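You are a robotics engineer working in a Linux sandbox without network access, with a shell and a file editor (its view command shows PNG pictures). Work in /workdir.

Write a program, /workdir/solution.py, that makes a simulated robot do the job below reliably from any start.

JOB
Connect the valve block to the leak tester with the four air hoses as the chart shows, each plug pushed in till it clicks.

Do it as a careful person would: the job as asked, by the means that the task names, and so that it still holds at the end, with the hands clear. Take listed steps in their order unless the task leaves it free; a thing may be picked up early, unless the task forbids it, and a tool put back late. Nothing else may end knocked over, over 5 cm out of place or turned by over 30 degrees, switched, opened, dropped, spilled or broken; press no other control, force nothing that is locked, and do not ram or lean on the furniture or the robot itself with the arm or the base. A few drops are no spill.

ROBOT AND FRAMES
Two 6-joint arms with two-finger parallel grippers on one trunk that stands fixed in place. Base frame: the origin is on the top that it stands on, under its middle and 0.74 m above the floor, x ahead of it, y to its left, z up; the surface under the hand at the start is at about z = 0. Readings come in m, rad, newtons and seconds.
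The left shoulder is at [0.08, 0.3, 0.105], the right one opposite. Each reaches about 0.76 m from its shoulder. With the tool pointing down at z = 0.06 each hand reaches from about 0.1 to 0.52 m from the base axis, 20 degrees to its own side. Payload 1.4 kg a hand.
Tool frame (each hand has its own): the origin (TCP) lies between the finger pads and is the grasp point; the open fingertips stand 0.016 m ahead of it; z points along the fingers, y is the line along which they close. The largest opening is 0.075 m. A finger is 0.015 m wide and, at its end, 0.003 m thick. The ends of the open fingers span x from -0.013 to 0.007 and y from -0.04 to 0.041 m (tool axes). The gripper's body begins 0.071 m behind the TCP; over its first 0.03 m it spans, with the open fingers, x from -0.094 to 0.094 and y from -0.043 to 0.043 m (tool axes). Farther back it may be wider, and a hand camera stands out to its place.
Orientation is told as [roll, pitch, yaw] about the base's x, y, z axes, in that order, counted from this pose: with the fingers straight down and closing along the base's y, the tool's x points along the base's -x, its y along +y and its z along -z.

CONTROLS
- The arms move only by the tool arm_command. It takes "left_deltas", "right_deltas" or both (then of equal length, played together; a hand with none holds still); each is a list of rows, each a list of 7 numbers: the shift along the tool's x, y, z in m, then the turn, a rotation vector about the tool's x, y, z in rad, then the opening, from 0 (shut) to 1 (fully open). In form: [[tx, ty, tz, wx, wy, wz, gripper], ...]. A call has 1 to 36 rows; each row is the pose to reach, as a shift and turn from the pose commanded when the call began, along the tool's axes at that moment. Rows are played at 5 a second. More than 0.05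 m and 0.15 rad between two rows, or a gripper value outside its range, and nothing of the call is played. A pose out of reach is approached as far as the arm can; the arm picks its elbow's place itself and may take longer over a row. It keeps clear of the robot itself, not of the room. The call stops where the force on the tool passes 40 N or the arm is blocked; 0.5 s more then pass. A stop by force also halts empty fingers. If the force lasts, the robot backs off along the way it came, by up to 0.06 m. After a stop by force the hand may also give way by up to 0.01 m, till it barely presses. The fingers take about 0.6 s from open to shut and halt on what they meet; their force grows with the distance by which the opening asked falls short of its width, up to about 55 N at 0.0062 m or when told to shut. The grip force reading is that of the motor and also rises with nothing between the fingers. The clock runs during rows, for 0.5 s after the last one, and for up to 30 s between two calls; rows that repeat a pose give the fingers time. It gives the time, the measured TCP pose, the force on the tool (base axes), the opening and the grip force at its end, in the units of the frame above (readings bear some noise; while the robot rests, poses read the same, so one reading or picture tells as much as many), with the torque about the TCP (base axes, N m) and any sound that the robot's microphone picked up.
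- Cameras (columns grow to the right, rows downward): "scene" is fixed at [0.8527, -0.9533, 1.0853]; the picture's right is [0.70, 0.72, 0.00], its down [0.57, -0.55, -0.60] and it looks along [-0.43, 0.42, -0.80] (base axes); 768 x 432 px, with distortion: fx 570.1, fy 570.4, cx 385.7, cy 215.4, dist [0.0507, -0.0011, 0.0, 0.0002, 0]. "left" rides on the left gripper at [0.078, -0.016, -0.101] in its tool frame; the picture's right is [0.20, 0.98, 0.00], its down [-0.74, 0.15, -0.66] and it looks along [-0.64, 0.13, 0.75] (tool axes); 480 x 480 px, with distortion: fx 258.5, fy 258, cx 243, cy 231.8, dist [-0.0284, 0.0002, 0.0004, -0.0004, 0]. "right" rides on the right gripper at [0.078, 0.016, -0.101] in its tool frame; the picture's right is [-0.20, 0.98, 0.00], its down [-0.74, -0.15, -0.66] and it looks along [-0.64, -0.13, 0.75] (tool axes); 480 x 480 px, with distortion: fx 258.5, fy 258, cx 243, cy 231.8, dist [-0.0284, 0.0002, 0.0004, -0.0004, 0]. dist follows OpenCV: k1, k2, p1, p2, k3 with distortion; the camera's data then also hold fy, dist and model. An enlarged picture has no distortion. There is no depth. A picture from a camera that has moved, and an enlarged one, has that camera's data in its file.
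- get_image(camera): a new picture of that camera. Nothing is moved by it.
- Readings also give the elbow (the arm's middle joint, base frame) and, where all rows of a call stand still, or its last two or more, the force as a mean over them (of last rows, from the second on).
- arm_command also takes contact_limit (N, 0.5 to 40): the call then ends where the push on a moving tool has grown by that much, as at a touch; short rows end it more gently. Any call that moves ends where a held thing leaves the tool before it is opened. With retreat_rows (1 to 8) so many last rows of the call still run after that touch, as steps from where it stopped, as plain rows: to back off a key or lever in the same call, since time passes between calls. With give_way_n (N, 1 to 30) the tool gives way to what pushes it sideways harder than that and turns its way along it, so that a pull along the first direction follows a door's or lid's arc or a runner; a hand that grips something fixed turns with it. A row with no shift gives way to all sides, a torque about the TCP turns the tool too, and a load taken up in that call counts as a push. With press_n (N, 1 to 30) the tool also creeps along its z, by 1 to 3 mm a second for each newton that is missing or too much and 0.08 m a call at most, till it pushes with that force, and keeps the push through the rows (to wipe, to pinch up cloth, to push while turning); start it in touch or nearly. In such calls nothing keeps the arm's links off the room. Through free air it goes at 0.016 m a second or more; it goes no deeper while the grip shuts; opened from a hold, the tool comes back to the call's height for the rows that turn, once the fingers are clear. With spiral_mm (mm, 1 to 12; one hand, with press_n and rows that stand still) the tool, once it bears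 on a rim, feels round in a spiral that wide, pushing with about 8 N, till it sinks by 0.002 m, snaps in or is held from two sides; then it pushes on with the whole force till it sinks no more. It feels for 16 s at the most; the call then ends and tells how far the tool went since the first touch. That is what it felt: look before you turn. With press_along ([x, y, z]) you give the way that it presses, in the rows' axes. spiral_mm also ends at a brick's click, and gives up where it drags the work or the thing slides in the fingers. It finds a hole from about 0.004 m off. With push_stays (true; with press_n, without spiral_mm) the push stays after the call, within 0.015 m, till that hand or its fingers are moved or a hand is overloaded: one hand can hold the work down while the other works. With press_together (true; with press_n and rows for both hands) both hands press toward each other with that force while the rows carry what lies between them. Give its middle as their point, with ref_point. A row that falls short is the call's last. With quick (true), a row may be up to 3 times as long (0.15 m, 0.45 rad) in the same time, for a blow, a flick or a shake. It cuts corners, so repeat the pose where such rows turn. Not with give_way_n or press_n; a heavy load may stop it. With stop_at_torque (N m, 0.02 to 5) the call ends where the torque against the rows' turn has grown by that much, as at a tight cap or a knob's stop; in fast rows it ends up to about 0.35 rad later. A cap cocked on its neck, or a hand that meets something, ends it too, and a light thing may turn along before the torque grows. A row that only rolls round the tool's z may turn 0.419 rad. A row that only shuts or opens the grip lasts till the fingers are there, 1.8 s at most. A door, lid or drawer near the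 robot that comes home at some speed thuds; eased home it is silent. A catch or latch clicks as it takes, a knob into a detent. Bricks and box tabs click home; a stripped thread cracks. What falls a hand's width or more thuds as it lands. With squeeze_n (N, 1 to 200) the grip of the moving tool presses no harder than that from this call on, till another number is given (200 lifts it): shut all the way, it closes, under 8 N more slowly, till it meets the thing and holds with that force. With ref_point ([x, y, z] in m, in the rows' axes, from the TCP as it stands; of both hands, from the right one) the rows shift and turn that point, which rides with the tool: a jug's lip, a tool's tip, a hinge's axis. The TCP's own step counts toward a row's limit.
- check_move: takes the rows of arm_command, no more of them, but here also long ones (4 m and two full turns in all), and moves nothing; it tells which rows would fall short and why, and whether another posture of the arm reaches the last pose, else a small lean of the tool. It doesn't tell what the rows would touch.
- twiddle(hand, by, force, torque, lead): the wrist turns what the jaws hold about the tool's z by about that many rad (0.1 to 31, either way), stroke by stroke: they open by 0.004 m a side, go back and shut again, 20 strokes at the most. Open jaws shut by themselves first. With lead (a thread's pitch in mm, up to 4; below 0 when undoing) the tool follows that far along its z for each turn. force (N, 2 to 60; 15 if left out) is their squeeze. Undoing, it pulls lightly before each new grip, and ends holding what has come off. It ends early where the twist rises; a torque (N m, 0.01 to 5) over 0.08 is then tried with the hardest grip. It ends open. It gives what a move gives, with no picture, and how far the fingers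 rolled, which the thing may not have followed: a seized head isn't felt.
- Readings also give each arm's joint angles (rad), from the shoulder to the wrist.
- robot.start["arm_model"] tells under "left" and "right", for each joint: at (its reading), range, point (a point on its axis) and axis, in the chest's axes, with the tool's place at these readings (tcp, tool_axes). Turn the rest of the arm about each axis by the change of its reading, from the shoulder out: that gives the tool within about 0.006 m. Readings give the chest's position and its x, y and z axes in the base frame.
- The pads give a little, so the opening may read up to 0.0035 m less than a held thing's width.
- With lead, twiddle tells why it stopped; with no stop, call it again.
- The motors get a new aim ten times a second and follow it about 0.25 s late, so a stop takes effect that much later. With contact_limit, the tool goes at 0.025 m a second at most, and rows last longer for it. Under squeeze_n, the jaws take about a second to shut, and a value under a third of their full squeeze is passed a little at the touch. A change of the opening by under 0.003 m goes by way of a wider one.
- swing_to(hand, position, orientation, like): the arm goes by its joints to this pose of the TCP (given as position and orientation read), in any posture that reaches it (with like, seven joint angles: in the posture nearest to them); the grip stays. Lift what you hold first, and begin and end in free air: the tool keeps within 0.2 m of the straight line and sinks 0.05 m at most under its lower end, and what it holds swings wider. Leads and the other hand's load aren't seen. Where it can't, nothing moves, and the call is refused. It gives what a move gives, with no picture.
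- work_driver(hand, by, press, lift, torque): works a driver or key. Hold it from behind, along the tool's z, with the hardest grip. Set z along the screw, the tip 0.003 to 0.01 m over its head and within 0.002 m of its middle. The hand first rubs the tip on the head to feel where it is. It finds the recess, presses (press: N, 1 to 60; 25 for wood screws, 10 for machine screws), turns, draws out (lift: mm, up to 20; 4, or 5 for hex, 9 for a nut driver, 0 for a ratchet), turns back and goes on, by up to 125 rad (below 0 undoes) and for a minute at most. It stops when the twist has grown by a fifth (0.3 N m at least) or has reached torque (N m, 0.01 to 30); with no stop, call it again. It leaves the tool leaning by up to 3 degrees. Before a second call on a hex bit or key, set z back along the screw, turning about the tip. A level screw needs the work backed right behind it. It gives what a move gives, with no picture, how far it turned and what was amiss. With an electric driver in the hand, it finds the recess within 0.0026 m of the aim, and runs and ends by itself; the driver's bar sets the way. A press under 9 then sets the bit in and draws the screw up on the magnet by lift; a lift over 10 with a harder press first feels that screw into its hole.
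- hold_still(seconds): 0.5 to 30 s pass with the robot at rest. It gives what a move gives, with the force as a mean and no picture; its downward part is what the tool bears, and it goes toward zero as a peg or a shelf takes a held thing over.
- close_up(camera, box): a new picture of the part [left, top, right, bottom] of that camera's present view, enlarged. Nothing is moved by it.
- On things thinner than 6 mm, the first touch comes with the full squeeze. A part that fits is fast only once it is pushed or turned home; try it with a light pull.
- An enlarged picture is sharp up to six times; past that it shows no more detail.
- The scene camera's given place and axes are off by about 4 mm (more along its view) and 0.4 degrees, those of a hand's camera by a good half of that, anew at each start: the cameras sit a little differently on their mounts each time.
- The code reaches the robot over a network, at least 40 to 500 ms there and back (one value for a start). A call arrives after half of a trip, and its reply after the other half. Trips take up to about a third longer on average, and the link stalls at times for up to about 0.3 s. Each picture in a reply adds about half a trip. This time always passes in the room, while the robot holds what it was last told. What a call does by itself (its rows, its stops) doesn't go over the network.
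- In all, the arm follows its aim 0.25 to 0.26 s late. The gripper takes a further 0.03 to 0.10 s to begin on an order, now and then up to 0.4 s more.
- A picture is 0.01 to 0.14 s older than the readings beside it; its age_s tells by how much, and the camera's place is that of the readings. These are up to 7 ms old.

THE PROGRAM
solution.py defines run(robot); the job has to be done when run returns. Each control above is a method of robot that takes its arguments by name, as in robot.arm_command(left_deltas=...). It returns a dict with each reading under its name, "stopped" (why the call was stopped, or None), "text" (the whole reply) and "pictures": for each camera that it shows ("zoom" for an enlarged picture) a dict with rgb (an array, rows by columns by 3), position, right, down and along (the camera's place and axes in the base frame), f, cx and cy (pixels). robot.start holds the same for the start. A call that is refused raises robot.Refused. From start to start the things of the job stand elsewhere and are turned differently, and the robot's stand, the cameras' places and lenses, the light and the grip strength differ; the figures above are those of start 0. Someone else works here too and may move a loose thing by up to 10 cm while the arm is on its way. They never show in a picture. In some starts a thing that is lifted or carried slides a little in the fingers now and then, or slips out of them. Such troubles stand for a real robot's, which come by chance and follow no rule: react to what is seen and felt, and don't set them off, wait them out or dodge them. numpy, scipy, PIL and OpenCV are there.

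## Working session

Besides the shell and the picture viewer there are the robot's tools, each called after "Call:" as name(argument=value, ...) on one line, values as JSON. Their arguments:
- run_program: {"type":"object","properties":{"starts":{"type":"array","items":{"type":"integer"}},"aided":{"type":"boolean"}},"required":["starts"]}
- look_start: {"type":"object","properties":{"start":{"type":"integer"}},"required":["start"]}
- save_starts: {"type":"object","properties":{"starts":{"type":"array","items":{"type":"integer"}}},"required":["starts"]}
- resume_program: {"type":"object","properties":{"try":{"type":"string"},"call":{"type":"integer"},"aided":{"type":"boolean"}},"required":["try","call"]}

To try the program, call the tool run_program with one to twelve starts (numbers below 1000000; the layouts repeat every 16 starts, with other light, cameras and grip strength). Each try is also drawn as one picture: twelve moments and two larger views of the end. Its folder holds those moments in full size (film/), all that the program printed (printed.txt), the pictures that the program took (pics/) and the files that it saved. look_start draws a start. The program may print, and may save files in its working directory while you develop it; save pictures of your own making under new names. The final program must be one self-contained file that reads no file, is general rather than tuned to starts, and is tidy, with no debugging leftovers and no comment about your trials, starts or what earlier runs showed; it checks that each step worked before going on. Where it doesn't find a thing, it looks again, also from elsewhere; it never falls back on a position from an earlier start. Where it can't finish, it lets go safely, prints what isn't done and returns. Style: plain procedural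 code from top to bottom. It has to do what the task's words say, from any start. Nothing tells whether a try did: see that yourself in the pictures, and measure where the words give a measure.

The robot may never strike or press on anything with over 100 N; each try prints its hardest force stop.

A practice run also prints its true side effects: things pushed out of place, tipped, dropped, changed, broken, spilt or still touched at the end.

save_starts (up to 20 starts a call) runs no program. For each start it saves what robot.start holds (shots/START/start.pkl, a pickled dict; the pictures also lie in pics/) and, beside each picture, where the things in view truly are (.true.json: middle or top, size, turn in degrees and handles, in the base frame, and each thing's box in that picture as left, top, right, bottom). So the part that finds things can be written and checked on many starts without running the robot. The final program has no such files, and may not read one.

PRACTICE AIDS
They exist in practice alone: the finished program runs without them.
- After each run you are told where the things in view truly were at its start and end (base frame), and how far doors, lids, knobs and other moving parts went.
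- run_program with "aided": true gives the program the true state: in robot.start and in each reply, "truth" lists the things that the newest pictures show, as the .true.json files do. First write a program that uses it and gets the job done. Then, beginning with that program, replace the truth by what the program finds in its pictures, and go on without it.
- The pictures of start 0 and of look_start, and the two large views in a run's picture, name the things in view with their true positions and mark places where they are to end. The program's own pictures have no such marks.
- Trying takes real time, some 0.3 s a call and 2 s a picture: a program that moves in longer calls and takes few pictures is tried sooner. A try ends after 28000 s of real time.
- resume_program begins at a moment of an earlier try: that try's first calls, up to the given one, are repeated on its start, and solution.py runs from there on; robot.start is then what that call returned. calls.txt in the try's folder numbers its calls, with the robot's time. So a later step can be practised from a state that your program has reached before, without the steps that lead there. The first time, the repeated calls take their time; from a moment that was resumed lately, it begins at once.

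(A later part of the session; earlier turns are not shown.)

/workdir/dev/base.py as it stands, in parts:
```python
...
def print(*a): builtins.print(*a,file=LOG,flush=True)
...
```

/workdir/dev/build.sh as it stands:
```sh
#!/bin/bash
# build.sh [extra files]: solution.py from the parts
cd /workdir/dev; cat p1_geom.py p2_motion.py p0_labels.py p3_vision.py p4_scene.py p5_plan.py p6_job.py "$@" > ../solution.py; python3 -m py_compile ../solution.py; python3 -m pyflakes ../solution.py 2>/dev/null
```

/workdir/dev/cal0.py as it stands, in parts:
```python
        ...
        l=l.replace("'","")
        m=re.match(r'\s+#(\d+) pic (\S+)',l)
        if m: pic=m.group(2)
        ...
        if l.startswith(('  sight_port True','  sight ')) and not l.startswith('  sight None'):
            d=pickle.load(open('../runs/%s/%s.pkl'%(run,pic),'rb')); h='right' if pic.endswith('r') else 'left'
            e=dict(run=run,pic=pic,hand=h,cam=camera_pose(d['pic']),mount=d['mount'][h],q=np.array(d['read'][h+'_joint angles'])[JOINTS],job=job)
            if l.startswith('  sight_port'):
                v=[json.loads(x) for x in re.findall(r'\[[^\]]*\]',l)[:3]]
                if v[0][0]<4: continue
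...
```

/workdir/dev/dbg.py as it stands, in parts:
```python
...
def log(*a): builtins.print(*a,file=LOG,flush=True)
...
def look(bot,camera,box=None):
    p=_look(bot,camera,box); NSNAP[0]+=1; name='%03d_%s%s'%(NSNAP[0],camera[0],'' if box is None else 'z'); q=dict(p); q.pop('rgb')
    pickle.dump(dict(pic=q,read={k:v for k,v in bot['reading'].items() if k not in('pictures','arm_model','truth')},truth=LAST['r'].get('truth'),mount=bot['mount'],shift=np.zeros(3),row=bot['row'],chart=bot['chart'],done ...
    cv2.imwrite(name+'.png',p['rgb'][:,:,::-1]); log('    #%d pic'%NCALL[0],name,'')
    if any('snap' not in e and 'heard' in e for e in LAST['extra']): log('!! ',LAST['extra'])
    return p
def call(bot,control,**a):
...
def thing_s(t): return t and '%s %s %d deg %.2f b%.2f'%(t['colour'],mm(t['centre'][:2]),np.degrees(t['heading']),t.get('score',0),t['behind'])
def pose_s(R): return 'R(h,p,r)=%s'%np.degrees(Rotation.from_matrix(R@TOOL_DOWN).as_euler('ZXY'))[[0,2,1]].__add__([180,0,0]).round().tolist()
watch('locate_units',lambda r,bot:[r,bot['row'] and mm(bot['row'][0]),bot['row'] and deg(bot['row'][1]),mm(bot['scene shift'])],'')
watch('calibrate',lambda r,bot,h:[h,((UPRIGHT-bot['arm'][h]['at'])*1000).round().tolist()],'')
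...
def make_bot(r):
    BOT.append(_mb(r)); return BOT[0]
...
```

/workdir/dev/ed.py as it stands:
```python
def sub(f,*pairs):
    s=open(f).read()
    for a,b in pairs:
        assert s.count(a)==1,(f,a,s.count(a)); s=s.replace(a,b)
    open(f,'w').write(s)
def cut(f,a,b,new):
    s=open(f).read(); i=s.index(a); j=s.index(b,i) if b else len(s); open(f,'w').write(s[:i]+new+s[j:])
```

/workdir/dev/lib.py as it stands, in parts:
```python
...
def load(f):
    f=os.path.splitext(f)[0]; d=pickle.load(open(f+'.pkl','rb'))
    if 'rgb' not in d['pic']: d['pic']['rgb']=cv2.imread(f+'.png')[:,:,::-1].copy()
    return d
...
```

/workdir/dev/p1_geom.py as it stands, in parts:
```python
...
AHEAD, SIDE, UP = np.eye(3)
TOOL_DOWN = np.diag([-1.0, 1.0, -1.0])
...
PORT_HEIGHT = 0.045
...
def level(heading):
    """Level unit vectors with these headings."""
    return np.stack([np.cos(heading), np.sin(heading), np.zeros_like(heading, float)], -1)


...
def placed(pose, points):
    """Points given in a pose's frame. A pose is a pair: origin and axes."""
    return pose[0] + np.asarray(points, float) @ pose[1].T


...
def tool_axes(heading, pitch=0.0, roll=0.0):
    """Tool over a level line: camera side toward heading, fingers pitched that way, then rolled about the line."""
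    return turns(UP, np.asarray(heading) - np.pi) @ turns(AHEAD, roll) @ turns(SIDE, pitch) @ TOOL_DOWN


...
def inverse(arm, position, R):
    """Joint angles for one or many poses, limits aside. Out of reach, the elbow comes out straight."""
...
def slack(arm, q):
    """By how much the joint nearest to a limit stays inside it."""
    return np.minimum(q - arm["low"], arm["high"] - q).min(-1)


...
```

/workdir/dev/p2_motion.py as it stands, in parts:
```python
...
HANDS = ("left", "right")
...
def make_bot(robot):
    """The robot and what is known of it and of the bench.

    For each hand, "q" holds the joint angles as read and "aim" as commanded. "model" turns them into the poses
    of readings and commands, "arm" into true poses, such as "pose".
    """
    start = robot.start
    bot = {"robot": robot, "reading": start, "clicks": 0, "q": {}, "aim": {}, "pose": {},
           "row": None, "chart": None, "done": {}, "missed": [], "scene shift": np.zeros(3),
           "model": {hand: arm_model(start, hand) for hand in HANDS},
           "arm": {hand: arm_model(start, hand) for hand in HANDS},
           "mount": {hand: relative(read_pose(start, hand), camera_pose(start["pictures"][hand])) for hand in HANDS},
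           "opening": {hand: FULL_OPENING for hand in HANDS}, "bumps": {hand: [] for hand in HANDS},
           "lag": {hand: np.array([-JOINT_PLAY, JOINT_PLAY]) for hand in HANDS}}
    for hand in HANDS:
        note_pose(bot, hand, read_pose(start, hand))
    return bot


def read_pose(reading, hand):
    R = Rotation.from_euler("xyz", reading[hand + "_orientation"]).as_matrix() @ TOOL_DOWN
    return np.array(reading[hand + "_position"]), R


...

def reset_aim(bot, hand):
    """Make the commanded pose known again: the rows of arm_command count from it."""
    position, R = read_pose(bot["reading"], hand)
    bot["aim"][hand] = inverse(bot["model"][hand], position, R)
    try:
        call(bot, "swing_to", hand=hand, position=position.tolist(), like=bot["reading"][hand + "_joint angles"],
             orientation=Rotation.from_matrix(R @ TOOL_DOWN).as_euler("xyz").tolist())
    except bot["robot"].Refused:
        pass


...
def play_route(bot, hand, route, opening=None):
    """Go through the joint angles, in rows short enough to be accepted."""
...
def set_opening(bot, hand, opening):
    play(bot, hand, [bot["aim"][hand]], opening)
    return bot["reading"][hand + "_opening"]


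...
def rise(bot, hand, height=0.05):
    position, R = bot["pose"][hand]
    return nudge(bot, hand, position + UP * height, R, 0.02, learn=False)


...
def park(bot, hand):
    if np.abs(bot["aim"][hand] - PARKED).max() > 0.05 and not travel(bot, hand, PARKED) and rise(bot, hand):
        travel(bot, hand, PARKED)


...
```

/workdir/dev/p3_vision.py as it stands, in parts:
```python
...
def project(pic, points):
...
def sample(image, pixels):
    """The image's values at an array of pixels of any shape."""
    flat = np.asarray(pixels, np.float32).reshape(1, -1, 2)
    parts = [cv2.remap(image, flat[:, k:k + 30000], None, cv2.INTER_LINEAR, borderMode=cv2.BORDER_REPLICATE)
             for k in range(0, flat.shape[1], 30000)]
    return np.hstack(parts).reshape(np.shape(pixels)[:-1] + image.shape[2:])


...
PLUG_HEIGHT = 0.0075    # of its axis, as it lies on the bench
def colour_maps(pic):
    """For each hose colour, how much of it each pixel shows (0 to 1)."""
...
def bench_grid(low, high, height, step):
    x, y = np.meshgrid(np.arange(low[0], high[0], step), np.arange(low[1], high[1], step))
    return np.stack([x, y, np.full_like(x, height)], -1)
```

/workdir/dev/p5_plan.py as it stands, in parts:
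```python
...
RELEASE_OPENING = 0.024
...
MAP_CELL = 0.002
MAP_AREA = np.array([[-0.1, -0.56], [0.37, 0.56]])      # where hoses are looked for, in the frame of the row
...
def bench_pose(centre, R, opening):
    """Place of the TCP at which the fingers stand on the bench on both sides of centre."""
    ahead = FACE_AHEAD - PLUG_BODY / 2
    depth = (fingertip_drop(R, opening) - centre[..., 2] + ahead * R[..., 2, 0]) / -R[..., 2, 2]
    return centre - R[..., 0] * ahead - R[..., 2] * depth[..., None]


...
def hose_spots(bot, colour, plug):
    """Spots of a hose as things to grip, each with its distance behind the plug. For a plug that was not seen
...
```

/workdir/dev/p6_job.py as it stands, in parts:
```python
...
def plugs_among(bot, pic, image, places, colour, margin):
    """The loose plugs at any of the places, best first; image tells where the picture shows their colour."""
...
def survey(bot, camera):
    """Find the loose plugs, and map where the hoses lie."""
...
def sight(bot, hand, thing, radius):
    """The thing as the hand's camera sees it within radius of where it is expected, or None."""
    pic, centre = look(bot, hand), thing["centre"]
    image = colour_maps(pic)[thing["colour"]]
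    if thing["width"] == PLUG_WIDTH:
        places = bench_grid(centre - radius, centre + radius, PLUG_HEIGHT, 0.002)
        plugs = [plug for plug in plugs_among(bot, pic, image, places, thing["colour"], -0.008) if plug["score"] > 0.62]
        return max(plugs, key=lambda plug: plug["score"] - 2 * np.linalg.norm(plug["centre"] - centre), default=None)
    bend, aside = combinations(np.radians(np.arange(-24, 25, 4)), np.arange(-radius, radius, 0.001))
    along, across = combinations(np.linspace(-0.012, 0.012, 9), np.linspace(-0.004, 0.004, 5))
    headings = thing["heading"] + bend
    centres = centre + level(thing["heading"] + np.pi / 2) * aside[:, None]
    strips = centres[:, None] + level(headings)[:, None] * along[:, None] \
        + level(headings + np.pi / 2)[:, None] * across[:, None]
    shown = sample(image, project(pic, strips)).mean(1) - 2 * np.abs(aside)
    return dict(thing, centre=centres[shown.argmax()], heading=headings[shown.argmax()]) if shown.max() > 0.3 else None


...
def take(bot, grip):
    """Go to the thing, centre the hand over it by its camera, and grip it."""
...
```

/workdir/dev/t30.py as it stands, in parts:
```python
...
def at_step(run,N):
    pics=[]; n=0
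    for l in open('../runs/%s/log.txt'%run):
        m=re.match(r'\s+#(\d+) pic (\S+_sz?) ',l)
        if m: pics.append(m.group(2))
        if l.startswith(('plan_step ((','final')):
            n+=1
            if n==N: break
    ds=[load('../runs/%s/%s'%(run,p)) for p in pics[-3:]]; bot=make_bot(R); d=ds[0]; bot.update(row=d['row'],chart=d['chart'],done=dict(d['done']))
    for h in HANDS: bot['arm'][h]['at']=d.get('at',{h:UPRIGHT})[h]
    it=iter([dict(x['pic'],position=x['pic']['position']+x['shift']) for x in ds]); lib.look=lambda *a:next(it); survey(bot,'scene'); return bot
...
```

View /workdir/view/a.png

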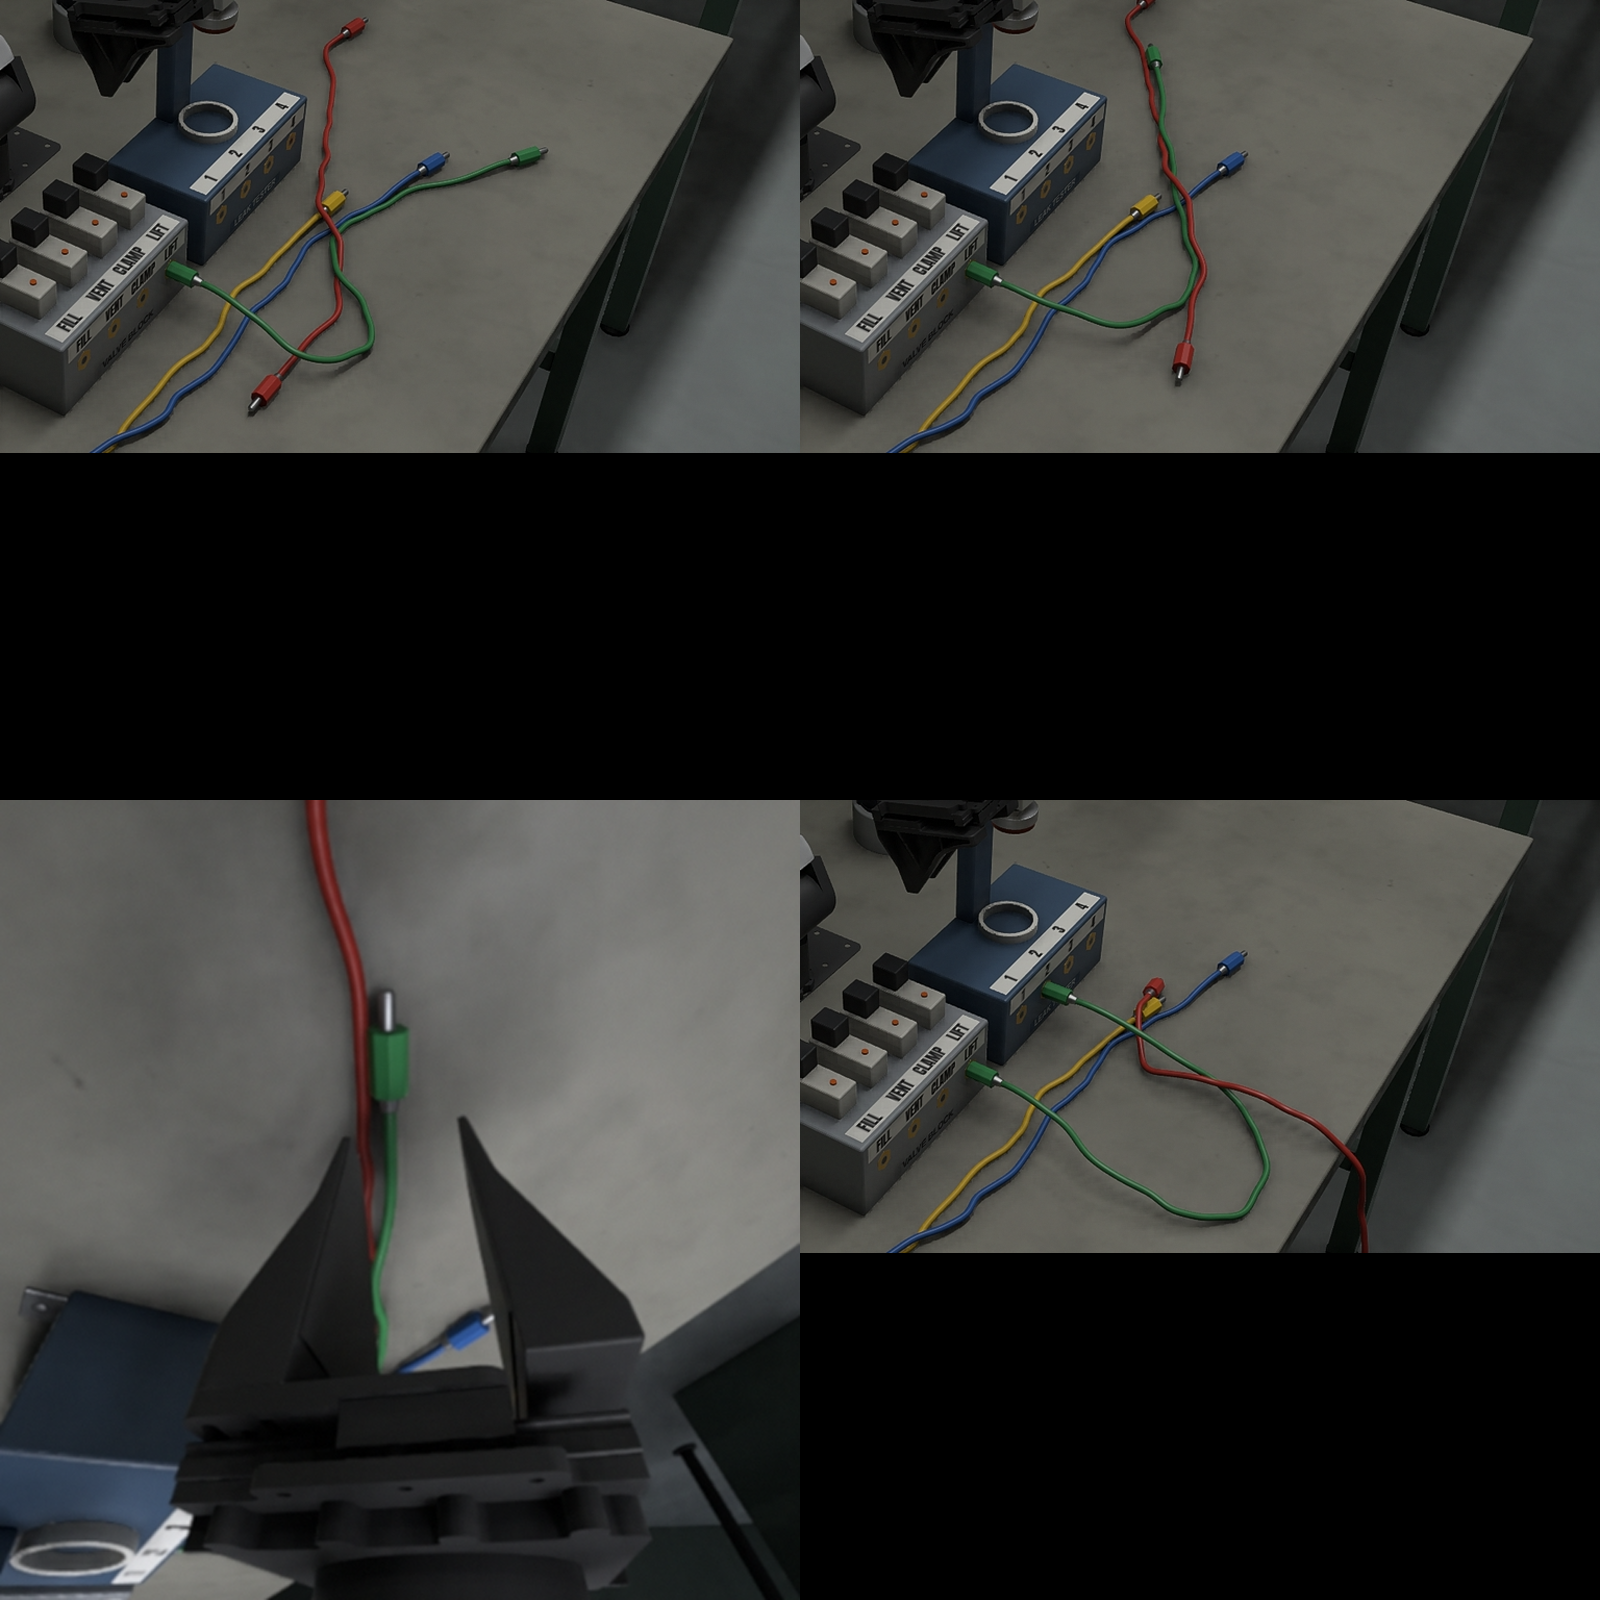

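```bash
cd /workdir/dev && python3 top.py 020_start63 1 3 4 5 7 8 9 11 13 14 16 18 19 20 21; grep "^survey" ../runs/020_start63/log.txt | head -5
```

```text
survey scene r(596,-715,279,0.91) r(459,-116,94,0.82) y(382,-692,274,0.89) y(348,-78,92,0.81) g(505,-621,259,0.85) g(519,-12,99,0.83) b(394,-611,268,0.87) b(471,-1,75,0.80) r<g
survey scene r(596,-715,279,0.91) r(459,-116,94,0.82) y(382,-692,274,0.89) y(348,-79,92,0.81) g(517,-625,261,0.86) g(519,-12,99,0.83) b(393,-611,268,0.87) b(471,-1,75,0.80)
survey scene r(596,-715,279,0.92) r(459,-116,94,0.82) y(382,-692,274,0.89) y(348,-79,92,0.81) g(315,-618,230,0.96) g(536,-59,86,0.80) b(394,-611,268,0.87) b(471,-1,75,0.80) r<g b<g
survey scene r(596,-715,279,0.92) r(459,-116,94,0.82) y(386,-673,276,0.90) y(353,-59,88,0.83) g(294,169,62,0.85) g(350,-430,270,0.83) b(394,-611,268,0.86) b(471,-1,75,0.79) y<g
survey scene r(400,-717,257,0.88) r(519,-114,88,0.80) y(386,-673,276,0.90) y(353,-60,88,0.83) g(294,169,62,0.85) g(350,-430,270,0.83) b(394,-610,268,0.86) b(471,0,75,0.80) y<g
```

View /workdir/view/a.png

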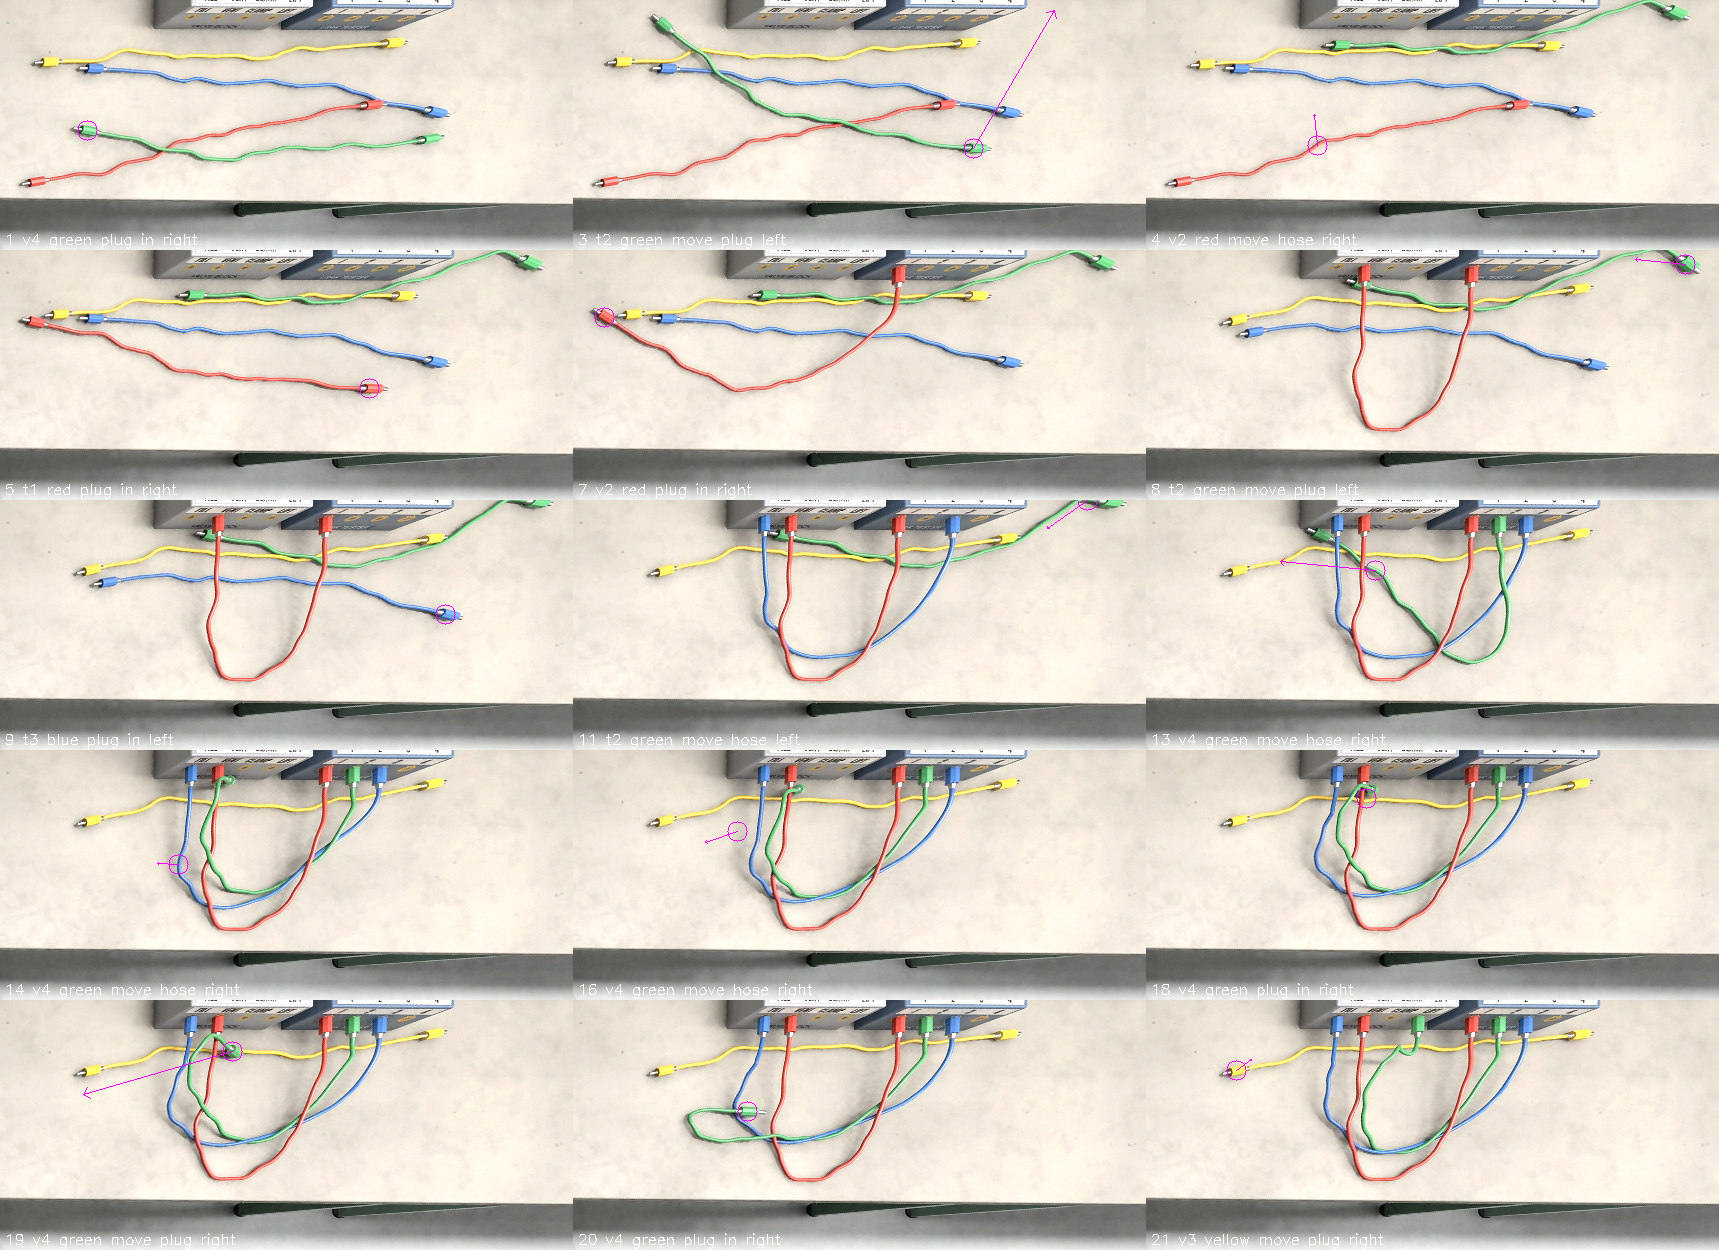

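Call:
save_starts(starts=[44,56,59])

```text
shots/44: start.pkl, pics/000_scene.true.json, pics/000_right.true.json, pics/000_left.true.json
shots/56: start.pkl, pics/000_scene.true.json, pics/000_right.true.json, pics/000_left.true.json
shots/59: start.pkl, pics/000_scene.true.json, pics/000_right.true.json, pics/000_left.true.json
```

```bash
cd /workdir/dev && mkdir -p old/c8 && cp p?_*.py dbg.py old/c8/ && cat > mkres.py <<'P'
# mkres.py run call : writes res.py, which rebuilds the program's knowledge for resume_program
import sys,re,pickle,numpy as np
run,N=sys.argv[1],int(sys.argv[2]); start=run.split('start')[1]
s=pickle.load(open('../shots/%s/start.pkl'%start,'rb'))
name=None
for l in open('../runs/%s/log.txt'%run):
    m=re.match(r'\s+#(\d+) pic (\S+) ',l)
    if m and int(m.group(1))>N and name is None: name=m.group(2)
    if l.startswith('locate_units'): shift=eval(re.findall(r'\[[^\]]*\]',l)[-1])
d=pickle.load(open('../runs/%s/%s.pkl'%(run,name),'rb'))
def lit(v):
    if isinstance(v,np.ndarray): return 'np.array(%r)'%v.tolist()
    if isinstance(v,dict): return '{'+','.join('%r:%s'%(k,lit(x)) for k,x in v.items())+'}'
    if isinstance(v,tuple): return '('+','.join(lit(x) for x in v)+',)'
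    if isinstance(v,np.generic): return repr(v.item())
    return repr(v)
st={k:v for k,v in s.items() if k not in('pictures','truth','text')}
pics={c:{k:v for k,v in p.items() if k!='rgb'} for c,p in s['pictures'].items()}
open('res.py','w').write('''
ST=%s
ST['pictures']=%s
for c,p in ST['pictures'].items(): p['rgb']=np.zeros((432,768,3) if c=='scene' else (480,480,3),np.uint8)
class Resumed:
    def __init__(s,r): s.r=r; s.start=ST
    def __getattr__(s,k): return getattr(s.r,k)
def resumed(robot):
    bot=make_bot(Resumed(robot)); bot.update(row=%s,chart=%s,done=%s); bot['scene shift']=np.array(%r)/1000
    for h,a in %s.items(): bot['arm'][h]['at']=a
    call(bot,'hold_still',seconds=0.5)
    for h in HANDS: reset_aim(bot,h); bot['opening'][h]=RELEASE_OPENING
    return bot
WIRING=[('tester',0,'red'),('tester',1,'green'),('tester',2,'blue'),('tester',3,'yellow'),('valve',0,'blue'),('valve',1,'red'),('valve',2,'yellow'),('valve',3,'green')]
'''%(lit(st),lit(pics),lit(d['row']),lit(d['chart']),lit(d['done']),shift,lit(d['at'])))
print(name,d['done'])
P
cat > t45.py <<'P'
# plug candidates of all logged surveys against the truth
from t30 import *
from multiprocessing import Pool
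def surveys(run):
    pics=[]; out=[]
    for l in open('../runs/%s/log.txt'%run):
        m=re.match(r'\s+#(\d+) pic (\S+) ',l)
        if m: pics.append(m.group(2))
        if l.startswith('survey scene'): out.append((run,pics[-3:]))
        if l.startswith('plan_step') and out and out[-1][0]==run and len(out[-1])==2: out[-1]=out[-1]+(l.startswith('plan_step (('),)
    return [o[:2] for o in out if len(o)==3 and o[2]]
def one(a):
    run,names=a
    ds=[load('../runs/%s/%s'%(run,p)) for p in names]; d=ds[0]
    if not d.get('truth') or 'done' not in d: return []
    bot=make_bot(R); bot.update(row=d['row'],chart=d['chart'],done=dict(d['done'])); res=[]
    T=[t for t in d['truth'] if t['name'].endswith('hose plug')]
    cells=placed(bot['row'],bench_grid(*MAP_AREA,PLUG_HEIGHT-PORT_HEIGHT,MAP_CELL))
    for half,z in zip((cells[:len(cells)//2+20],cells[len(cells)//2-20:]),ds[1:]):
        pic=z['pic']
        for colour,image in colour_maps(pic).items():
            if list(bot['done'].values()).count(colour)==2: continue
            for p in plugs_among(bot,pic,image,half,colour,0.005):
                ts=[np.array(t['centre']) for t in T if t['name'].startswith(colour)]
                t=min(ts,key=lambda t:np.linalg.norm(t-p['centre']),default=np.zeros(3))
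                ang=np.radians(np.arange(0,360,3)); ring=[sample(image,project(pic,p['centre']+level(p['heading']+ang)*r-UP*0.003)) for r in (0.03,0.04,0.05)]
                res.append(dict(run=run,pic=names[0],colour=colour,score=p['score'],centre=p['centre'],heading=p['heading'],true=t,ring=np.array(ring),cam=pic['position']))
    return res
if __name__=='__main__':
    A=[a for r in sorted(os.listdir('../runs')) if r[:3] in('018','019','020') for a in surveys(r)]
    print(len(A))
    with Pool(os.cpu_count()) as p: res=sum(p.map(one,A),[])
    pickle.dump(res,open('cands.pkl','wb')); print(len(res))
P
nproc; time python3 t45.py
```

```text
2
377
1825
real	8m48.847s
user	15m52.560s
sys	0m3.492s
```

```bash
cd /workdir/dev && cat > t46.py <<'P'
import pickle,numpy as np
C=pickle.load(open('cands.pkl','rb'))
ang=(np.arange(0,360,3)+180)%360-180
for c in C:
    c['err']=np.linalg.norm((c['true']-c['centre'])[:2]); r=c['ring']
    c['ahead']=r[:,np.abs(ang)<50].max(1).min(); c['behind']=r[:,np.abs(ang)>130].max(1).min()
good=[c for c in C if c['err']<0.022 and c['true'][2]<0.03]; bad=[c for c in C if not(c['err']<0.022 and c['true'][2]<0.03)]
print(len(good),len(bad))
print('good with ahead>0.25 or behind<.2')
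for c in good:
    if c['ahead']>0.25 or c['behind']<0.2: print(c['run'],c['pic'],c['colour'],'%.2f'%c['score'],(c['centre'][:2]*1000).round(),round(np.degrees(c['heading'])),'err %.0f a %.2f b %.2f'%(c['err']*1000,c['ahead'],c['behind']))
print('bad: ahead>0.25:',sum(c['ahead']>0.25 for c in bad))
for c in bad:
    if c['ahead']<=0.25: print(c['run'],c['pic'],c['colour'],'%.2f'%c['score'],(c['centre'][:2]*1000).round(),round(np.degrees(c['heading'])),(c['true']*1000).round(),'a %.2f b %.2f'%(c['ahead'],c['behind']))
P
python3 t46.py | cut -c1-130 | awk 'NR<140'
```

```text
1618 207
good with ahead>0.25 or behind<.2
018_start38 030_s green 0.95 [442. -80.] 82 err 8 a 0.00 b 0.00
018_start39 060_s yellow 0.94 [347. -23.] 94 err 9 a 0.00 b 0.00
018_start39 078_s yellow 0.94 [341. -25.] 103 err 9 a 0.00 b 0.00
018_start43 030_s red 0.94 [ 403. -349.] 285 err 22 a 0.00 b 0.00
018_start43 030_s red 0.93 [ 404. -349.] 285 err 21 a 0.00 b 0.07
018_start43 048_s red 0.83 [ 407. -344.] 276 err 21 a 0.00 b 0.06
018_start43 048_s red 0.84 [ 408. -345.] 274 err 20 a 0.00 b 0.00
018_start43 059_s red 0.83 [ 403. -345.] 272 err 21 a 0.00 b 0.03
018_start43 059_s red 0.83 [ 404. -346.] 272 err 20 a 0.00 b 0.00
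019_start40 058_s yellow 0.79 [404.  -4.] 88 err 13 a 0.00 b 0.00
019_start43 061_s red 0.86 [ 536. -436.] 272 err 20 a 0.00 b 0.00
019_start43 130_s red 0.93 [231.  49.] 114 err 22 a 0.00 b 0.00
019_start43 195_s yellow 0.79 [304. -87.] 107 err 22 a 0.00 b 0.00
019_start44 238_s blue 0.63 [ 537. -301.] 11 err 7 a 0.00 b 0.14
019_start44 244_s blue 0.66 [ 509. -394.] 121 err 13 a 0.94 b 0.12
019_start44 251_s blue 0.92 [ 336. -420.] 268 err 13 a 0.05 b 0.17
019_start44 251_s blue 0.67 [ 531. -396.] 123 err 7 a 0.72 b 0.00
020_start44 007_s red 0.80 [512. -66.] 75 err 8 a 0.47 b 0.96
020_start44 007_s yellow 0.71 [411.   8.] 105 err 10 a 0.67 b 0.86
020_start44 007_s green 0.67 [446. 118.] 88 err 12 a 0.71 b 0.74
020_start44 007_s blue 0.76 [362. -68.] 86 err 10 a 0.48 b 0.89
020_start44 012_s yellow 0.70 [411.   8.] 105 err 10 a 0.71 b 0.91
020_start44 012_s green 0.67 [446. 118.] 88 err 12 a 0.73 b 0.75
020_start44 012_s blue 0.74 [361. -67.] 92 err 11 a 0.72 b 0.93
020_start44 031_s yellow 0.69 [411.   8.] 105 err 10 a 0.72 b 0.92
020_start44 031_s green 0.65 [430. 124.] 291 err 15 a 0.97 b 0.90
020_start44 031_s blue 0.74 [361. -67.] 92 err 11 a 0.72 b 0.94
020_start44 039_s yellow 0.72 [412.   6.] 105 err 12 a 0.85 b 0.93
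020_start44 039_s green 0.62 [287.   1.] 268 err 10 a 0.99 b 0.67
020_start44 047_s yellow 0.72 [412.   6.] 105 err 12 a 0.85 b 0.93
020_start44 047_s green 0.63 [286.   1.] 272 err 10 a 0.98 b 0.63
020_start44 055_s yellow 0.72 [412.   6.] 105 err 12 a 0.85 b 0.92
020_start44 055_s green 0.63 [284.   1.] 279 err 11 a 0.96 b 0.67
020_start44 064_s yellow 0.72 [412.   6.] 105 err 12 a 0.85 b 0.93
020_start44 064_s green 0.61 [282.  -2.] 294 err 14 a 0.98 b 0.78
020_start44 073_s yellow 0.72 [412.   6.] 105 err 12 a 0.85 b 0.93
020_start44 073_s green 0.62 [281.  -0.] 294 err 14 a 0.95 b 0.75
020_start44 179_s yellow 0.69 [411.   9.] 105 err 10 a 0.69 b 0.91
020_start44 179_s blue 0.74 [360. -66.] 92 err 10 a 0.67 b 0.93
020_start44 320_s yellow 0.69 [411.   9.] 105 err 10 a 0.68 b 0.92
020_start44 320_s blue 0.74 [360. -66.] 92 err 9 a 0.62 b 0.93
020_start44 425_s yellow 0.69 [411.   9.] 105 err 10 a 0.69 b 0.92
020_start44 425_s blue 0.74 [361. -66.] 92 err 10 a 0.66 b 0.94
020_start44 530_s yellow 0.69 [411.   9.] 105 err 10 a 0.68 b 0.91
020_start44 530_s blue 0.74 [361. -66.] 92 err 10 a 0.65 b 0.93
020_start44 635_s yellow 0.69 [411.   9.] 105 err 10 a 0.68 b 0.91
020_start44 635_s blue 0.74 [361. -66.] 92 err 10 a 0.66 b 0.94
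020_start44 740_s yellow 0.69 [411.   9.] 105 err 10 a 0.68 b 0.91
020_start44 740_s blue 0.74 [361. -66.] 92 err 10 a 0.65 b 0.93
020_start44 923_s yellow 0.69 [411.   9.] 105 err 10 a 0.68 b 0.91
020_start44 923_s blue 0.74 [361. -66.] 92 err 10 a 0.65 b 0.93
020_start44 1028_s yellow 0.69 [411.   9.] 105 err 10 a 0.69 b 0.92
020_start44 1028_s blue 0.74 [360. -66.] 92 err 10 a 0.67 b 0.93
020_start44 1048_s yellow 0.70 [411.   9.] 105 err 10 a 0.69 b 0.91
020_start44 1048_s blue 0.79 [361. -66.] 94 err 10 a 0.65 b 0.93
020_start44 1056_s red 0.61 [310.  28.] 272 err 22 a 1.00 b 0.95
020_start44 1056_s yellow 0.69 [411.   9.] 105 err 10 a 0.70 b 0.95
020_start44 1056_s blue 0.72 [360. -66.] 94 err 10 a 0.73 b 0.92
020_start44 1200_s yellow 0.70 [412.   7.] 103 err 12 a 0.81 b 0.93
020_start44 1200_s blue 0.80 [361. -65.] 92 err 10 a 0.60 b 0.92
020_start54 012_s green 0.86 [425. -91.] 84 err 14 a 0.00 b 0.00
020_start55 007_s yellow 0.87 [333. -15.] 103 err 5 a 0.00 b 0.10
020_start56 040_s yellow 0.88 [ 378. -623.] 261 err 15 a 0.00 b 0.08
020_start56 048_s yellow 0.86 [ 378. -623.] 264 err 14 a 0.00 b 0.01
020_start56 196_s blue 0.95 [402. -21.] 343 err 18 a 0.00 b 0.00
020_start56 250_s blue 0.91 [ 369. -281.] 279 err 12 a 0.00 b 0.00
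020_start58 053_s yellow 0.86 [ 373. -156.] 133 err 5 a 0.00 b 0.00
020_start58 061_s red 0.94 [ 484. -493.] 276 err 9 a 0.00 b 0.03
020_start58 070_s red 0.93 [ 509. -500.] 283 err 9 a 0.00 b 0.00
020_start59 060_s yellow 0.74 [ 396. -134.] 77 err 3 a 0.00 b 0.07
020_start59 081_s red 0.73 [ 388. -105.] 92 err 3 a 0.00 b 0.00
020_start59 081_s yellow 0.62 [ 401. -121.] 73 err 17 a 0.00 b 0.00
020_start59 120_s red 0.80 [ 397. -104.] 90 err 2 a 0.00 b 0.00
020_start59 120_s yellow 0.85 [359. -94.] 126 err 3 a 0.00 b 0.00
020_start59 140_s red 0.87 [ 488. -121.] 77 err 4 a 0.00 b 0.00
020_start61 013_s blue 0.86 [320. 112.] 97 err 10 a 0.00 b 0.10
020_start61 074_s blue 0.94 [ 445. -489.] 276 err 10 a 0.00 b 0.06
020_start61 094_s blue 0.94 [ 446. -489.] 276 err 10 a 0.00 b 0.11
020_start61 102_s blue 0.90 [ 454. -488.] 281 err 10 a 0.00 b 0.00
020_start61 102_s green 0.95 [473. -77.] 62 err 6 a 0.00 b 0.00
020_start61 121_s green 0.95 [473. -77.] 62 err 6 a 0.00 b 0.01
020_start63 153_s green 0.89 [ 333. -466.] 244 err 18 a 0.00 b 0.00
bad: ahead>0.25: 59
018_start37 018_s yellow 0.64 [ 397. -330.] 79 [ 350. -608.    8.] a 0.15 b 0.81
018_start37 037_s yellow 0.63 [ 390. -371.] 263 [ 350. -608.    8.] a 0.18 b 0.72
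018_start37 073_s red 0.63 [ 457. -312.] 279 [ 325. -438.   45.] a 0.00 b 0.69
018_start37 078_s yellow 0.62 [ 463. -335.] 208 [ 325. -392.   45.] a 0.10 b 0.73
018_start37 097_s yellow 0.66 [ 459. -334.] 202 [ 325. -392.   45.] a 0.15 b 0.80
018_start37 097_s blue 0.66 [ 465. -303.] 300 [ 325. -484.   45.] a 0.00 b 0.69
018_start37 097_s yellow 0.61 [ 461. -335.] 208 [ 325. -392.   45.] a 0.00 b 0.93
018_start37 097_s blue 0.65 [ 466. -303.] 300 [ 325. -484.   45.] a 0.00 b 0.79
018_start38 093_s yellow 0.67 [ 479. -278.] 116 [348. -46.   8.] a 0.08 b 0.00
018_start39 078_s yellow 0.65 [ 430. -184.] 154 [346. -17.   8.] a 0.00 b 0.94
018_start39 119_s yellow 0.66 [375. -94.] 308 [335. -15.   8.] a 0.00 b 0.90
018_start39 119_s yellow 0.66 [ 412. -143.] 137 [335. -15.   8.] a 0.00 b 0.83
018_start39 119_s yellow 0.64 [ 468. -182.] 334 [335. -15.   8.] a 0.10 b 0.85
018_start39 119_s blue 0.61 [ 441. -272.] 281 [ 325. -484.   45.] a 0.00 b 0.00
018_start39 124_s green 0.64 [322. -54.] 144 [274. -20.   9.] a 0.19 b 0.71
018_start39 141_s yellow 0.69 [ 420. -140.] 135 [334. -18.   8.] a 0.00 b 0.86
018_start39 141_s yellow 0.67 [382. -90.] 315 [334. -18.   8.] a 0.02 b 0.94
018_start39 141_s yellow 0.62 [ 525. -265.] 300 [ 325. -392.   45.] a 0.14 b 0.91
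018_start39 162_s yellow 0.69 [ 539. -217.] 107 [375. -51.   8.] a 0.00 b 0.00
018_start39 162_s yellow 0.67 [ 494. -177.] 311 [375. -51.   8.] a 0.00 b 0.95
018_start39 167_s yellow 0.62 [ 471. -154.] 311 [356. -22.   8.] a 0.21 b 0.94
018_start43 007_s red 0.82 [558.  94.] 84 [582. 102.   8.] a 0.00 b 0.97
018_start43 007_s green 0.84 [499.  28.] 103 [521.  35.   8.] a 0.00 b 0.91
018_start43 007_s blue 0.82 [451. -39.] 77 [474. -32.   8.] a 0.00 b 0.95
018_start43 012_s green 0.80 [320.  51.] 79 [345.  55.  10.] a 0.00 b 0.89
018_start43 012_s blue 0.69 [316. -33.] 107 [337. -26.   8.] a 0.00 b 0.98
018_start43 030_s yellow 0.86 [ 320. -145.] 98 [ 341. -137.    8.] a 0.00 b 0.83
018_start43 030_s green 0.80 [321.  51.] 79 [345.  55.  10.] a 0.00 b 0.88
018_start43 048_s green 0.85 [276.  40.] 111 [298.  46.   8.] a 0.00 b 0.91
018_start43 084_s red 0.72 [ 412. -333.] 276 [ 434. -346.    8.] a 0.00 b 0.93
018_start43 084_s red 0.73 [ 412. -334.] 276 [ 434. -346.    8.] a 0.00 b 0.99
018_start43 089_s red 0.88 [ 515. -349.] 279 [ 537. -359.   15.] a 0.00 b 0.90
018_start43 089_s red 0.87 [ 516. -350.] 279 [ 537. -359.   15.] a 0.00 b 0.97
018_start43 089_s red 0.82 [221. 161.] 129 [243. 166.   8.] a 0.00 b 1.00
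018_start43 089_s blue 0.74 [394. -33.] 133 [418. -36.   8.] a 0.00 b 0.00
018_start43 094_s red 0.84 [368.  -9.] 101 [390.  -3.   8.] a 0.00 b 0.96
018_start43 129_s blue 0.87 [490. -57.] 107 [512. -51.   8.] a 0.00 b 0.95
018_start45 046_s yellow 0.62 [ 416. -441.] 82 [ 441. -579.    8.] a 0.01 b 0.93
018_start45 065_s yellow 0.62 [ 407. -324.] 313 [ 325. -392.   45.] a 0.05 b 0.92
018_start45 083_s yellow 0.61 [ 418. -305.] 302 [ 325. -392.   45.] a 0.00 b 0.86
018_start45 121_s green 0.64 [ 412. -433.] 268 [ 325. -346.   45.] a 0.00 b 0.79
018_start45 126_s green 0.64 [ 416. -434.] 272 [ 325. -346.   45.] a 0.00 b 0.80
018_start46 062_s yellow 0.72 [ 482. -280.] 274 [ 325. -392.   45.] a 0.00 b 0.00
018_start46 062_s yellow 0.65 [ 482. -281.] 274 [ 325. -392.   45.] a 0.00 b 0.00
018_start46 068_s yellow 0.72 [ 482. -280.] 274 [ 325. -392.   45.] a 0.00 b 0.00
018_start46 068_s yellow 0.65 [ 482. -281.] 274 [ 325. -392.   45.] a 0.00 b 0.00
018_start46 087_s yellow 0.71 [ 482. -279.] 274 [ 325. -392.   45.] a 0.00 b 0.00
018_start46 087_s yellow 0.63 [ 482. -279.] 274 [ 325. -392.   45.] a 0.00 b 0.00
018_start46 092_s yellow 0.62 [ 480. -280.] 71 [ 325. -392.   45.] a 0.10 b 0.92
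018_start46 113_s yellow 0.67 [ 481. -277.] 73 [ 325. -392.   45.] a 0.01 b 0.78
019_start33 114_s yellow 0.62 [ 497. -310.] 253 [ 325. -392.   45.] a 0.04 b 0.69
019_start35 007_s yellow 0.62 [ 446. -297.] 270 [376. -20.   8.] a 0.15 b 1.00
019_start35 024_s yellow 0.61 [ 446. -256.] 285 [376. -20.   8.] a 0.24 b 0.94
019_start35 063_s red 0.65 [ 483. -341.] 274 [ 325. -438.   45.] a 0.00 b 0.82
```

```bash
cd /workdir/dev && python3 mkres.py 020_start44 185 && cat > t47.py <<'P'
from t30 import *
bot=at_step('020_start44',9); arm=bot['arm']['right']; print(arm['low'].round(2),arm['high'].round(2))
for x,y in((0.36,-0.3),(0.42,-0.3),(0.5,-0.3),(0.42,-0.12),(0.42,-0.5)):
  print(x,y)
  for h in(180,270,310):
    row=[]
    for p,r in((0,0),(-25,0),(-45,0),(25,0),(0,25),(0,-25),(-25,25),(-25,-25)):
        z=np.arange(0.05,0.5,0.01); P=np.c_[0*z+x,0*z+y,z]; s=slack(arm,inverse(arm,P,np.broadcast_to(tool_axes(np.radians(h),np.radians(p),np.radians(r)),(len(z),3,3))))
        row.append('p%d r%d:%s'%(p,r,'%.2f'%z[s>0.03].max() if (s>0.03).any() else '-'))
    print('  ',h,*row)
P
python3 t47.py
```

```text
078_s {('valve', 3): 'green'}
[-2.57 -1.52  0.58 -1.52  0.05 -2.04] [3.   2.04 3.04 1.52 3.09 2.04]
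0.36 -0.3
   180 p0 r0:0.15 p-25 r0:0.27 p-45 r0:0.37 p25 r0:- p0 r25:0.14 p0 r-25:0.14 p-25 r25:0.26 p-25 r-25:0.26
   270 p0 r0:0.16 p-25 r0:0.14 p-45 r0:0.11 p25 r0:0.15 p0 r25:- p0 r-25:0.28 p-25 r25:- p-25 r-25:0.26
   310 p0 r0:- p-25 r0:- p-45 r0:- p25 r0:0.23 p0 r25:0.06 p0 r-25:- p-25 r25:- p-25 r-25:-
0.42 -0.3
   180 p0 r0:0.12 p-25 r0:0.26 p-45 r0:0.36 p25 r0:- p0 r25:0.11 p0 r-25:0.11 p-25 r25:0.26 p-25 r-25:0.26
   270 p0 r0:0.14 p-25 r0:0.13 p-45 r0:0.10 p25 r0:0.14 p0 r25:- p0 r-25:0.28 p-25 r25:- p-25 r-25:0.27
   310 p0 r0:- p-25 r0:- p-45 r0:- p25 r0:- p0 r25:- p0 r-25:- p-25 r25:- p-25 r-25:-
0.5 -0.3
   180 p0 r0:0.05 p-25 r0:0.22 p-45 r0:0.32 p25 r0:- p0 r25:- p0 r-25:- p-25 r25:0.23 p-25 r-25:0.23
   270 p0 r0:0.10 p-25 r0:0.08 p-45 r0:0.05 p25 r0:0.09 p0 r25:- p0 r-25:0.26 p-25 r25:- p-25 r-25:0.25
   310 p0 r0:- p-25 r0:- p-45 r0:- p25 r0:- p0 r25:- p0 r-25:- p-25 r25:- p-25 r-25:-
0.42 -0.12
   180 p0 r0:0.10 p-25 r0:0.23 p-45 r0:0.33 p25 r0:- p0 r25:0.16 p0 r-25:- p-25 r25:0.29 p-25 r-25:0.16
   270 p0 r0:0.11 p-25 r0:0.17 p-45 r0:0.22 p25 r0:- p0 r25:- p0 r-25:0.25 p-25 r25:- p-25 r-25:0.30
   310 p0 r0:0.13 p-25 r0:0.08 p-45 r0:- p25 r0:0.16 p0 r25:- p0 r-25:0.28 p-25 r25:- p-25 r-25:0.22
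0.42 -0.5
   180 p0 r0:0.09 p-25 r0:0.22 p-45 r0:0.32 p25 r0:- p0 r25:- p0 r-25:0.16 p-25 r25:0.15 p-25 r-25:0.29
   270 p0 r0:0.13 p-25 r0:- p-45 r0:- p25 r0:0.20 p0 r25:- p0 r-25:- p-25 r25:- p-25 r-25:-
   310 p0 r0:- p-25 r0:- p-45 r0:- p25 r0:- p0 r25:- p0 r-25:- p-25 r25:- p-25 r-25:-
```

```bash
cd /workdir/dev && cat > fix1.py <<'P'
from ed import *
sub('p2_motion.py',('''def reset_aim(bot, hand):
    """Make the commanded pose known again: the rows of arm_command count from it."""
    position, R = read_pose(bot["reading"], hand)
    bot["aim"][hand] = inverse(bot["model"][hand], position, R)
    try:
        call(bot, "swing_to", hand=hand, position=position.tolist(), like=bot["reading"][hand + "_joint angles"],
             orientation=Rotation.from_matrix(R @ TOOL_DOWN).as_euler("xyz").tolist())
    except bot["robot"].Refused:
        pass
''','''def reset_aims(bot):
    """Make the commanded poses known again, which a stop changes for both hands: rows count from them."""
    for hand in HANDS:
        position, R = read_pose(bot["reading"], hand)
        bot["aim"][hand] = inverse(bot["model"][hand], position, R)
        try:
            call(bot, "swing_to", hand=hand, position=position.tolist(), like=bot["reading"][hand + "_joint angles"],
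                 orientation=Rotation.from_matrix(R @ TOOL_DOWN).as_euler("xyz").tolist())
        except bot["robot"].Refused:
            pass
'''),('''            reset_aim(bot, hand)
            return False''','''            reset_aims(bot)
            return False'''))
sub('p6_job.py',('''    for hand in HANDS:
        reset_aim(bot, hand)
        play_route''','''    reset_aims(bot)
    for hand in HANDS:
        play_route'''),('np.radians(np.arange(-24, 25, 4))','np.radians(np.arange(-48, 49, 4))'),
('.mean(1) - 2 * np.abs(aside)','.mean(1) - 2 * np.abs(aside) - 0.1 * np.abs(bend)'))
sub('mkres.py',("for h in HANDS: reset_aim(bot,h); bot","reset_aims(bot)\n    for h in HANDS: bot"))
P
python3 fix1.py; python3 mkres.py 020_start44 185; cat > x1.py <<'P'
def run(robot):
  try:
    bot=resumed(robot); survey(bot,'scene'); h='right'; arm=bot['arm'][h]; r=np.radians
    spots=hose_spots(bot,'green',None); log([thing_s(s) for s in spots])
    thing=dict(spots[0],centre=np.array([0.585,-0.33,0.004]),heading=0.0); R=tool_axes(np.pi,r(-25),0)
    grip=dict(hand=h,thing=thing,pose=(bench_pose(thing['centre'],R,0.045),R),opening=0.045,flip=np.pi,pitch=r(-25))
    if not take(bot,grip): return
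    rise(bot,h,0.07); look(bot,'scene')
    for p,hd,pi,ro in(((0.50,-0.345,0.17),180,-40,0),((0.44,-0.345,0.23),180,-50,0),((0.44,-0.28,0.22),240,-25,-36),((0.44,-0.22,0.17),280,-25,-30),((0.44,-0.15,0.10),290,-25,-18),((0.44,-0.13,0.04),290,-25,-18)):
        q=inverse(arm,np.array(p),tool_axes(r(hd),r(pi),r(ro))); log('slack',slack(arm,q)); play_route(bot,h,[q]); look(bot,'scene')
    set_opening(bot,h,0.02); rise(bot,h); park(bot,h); survey(bot,'scene'); log('final')
  except Exception: log(traceback.format_exc())
P
./build.sh dbg.py res.py x1.py
```

```text
078_s {('valve', 3): 'green'}
```

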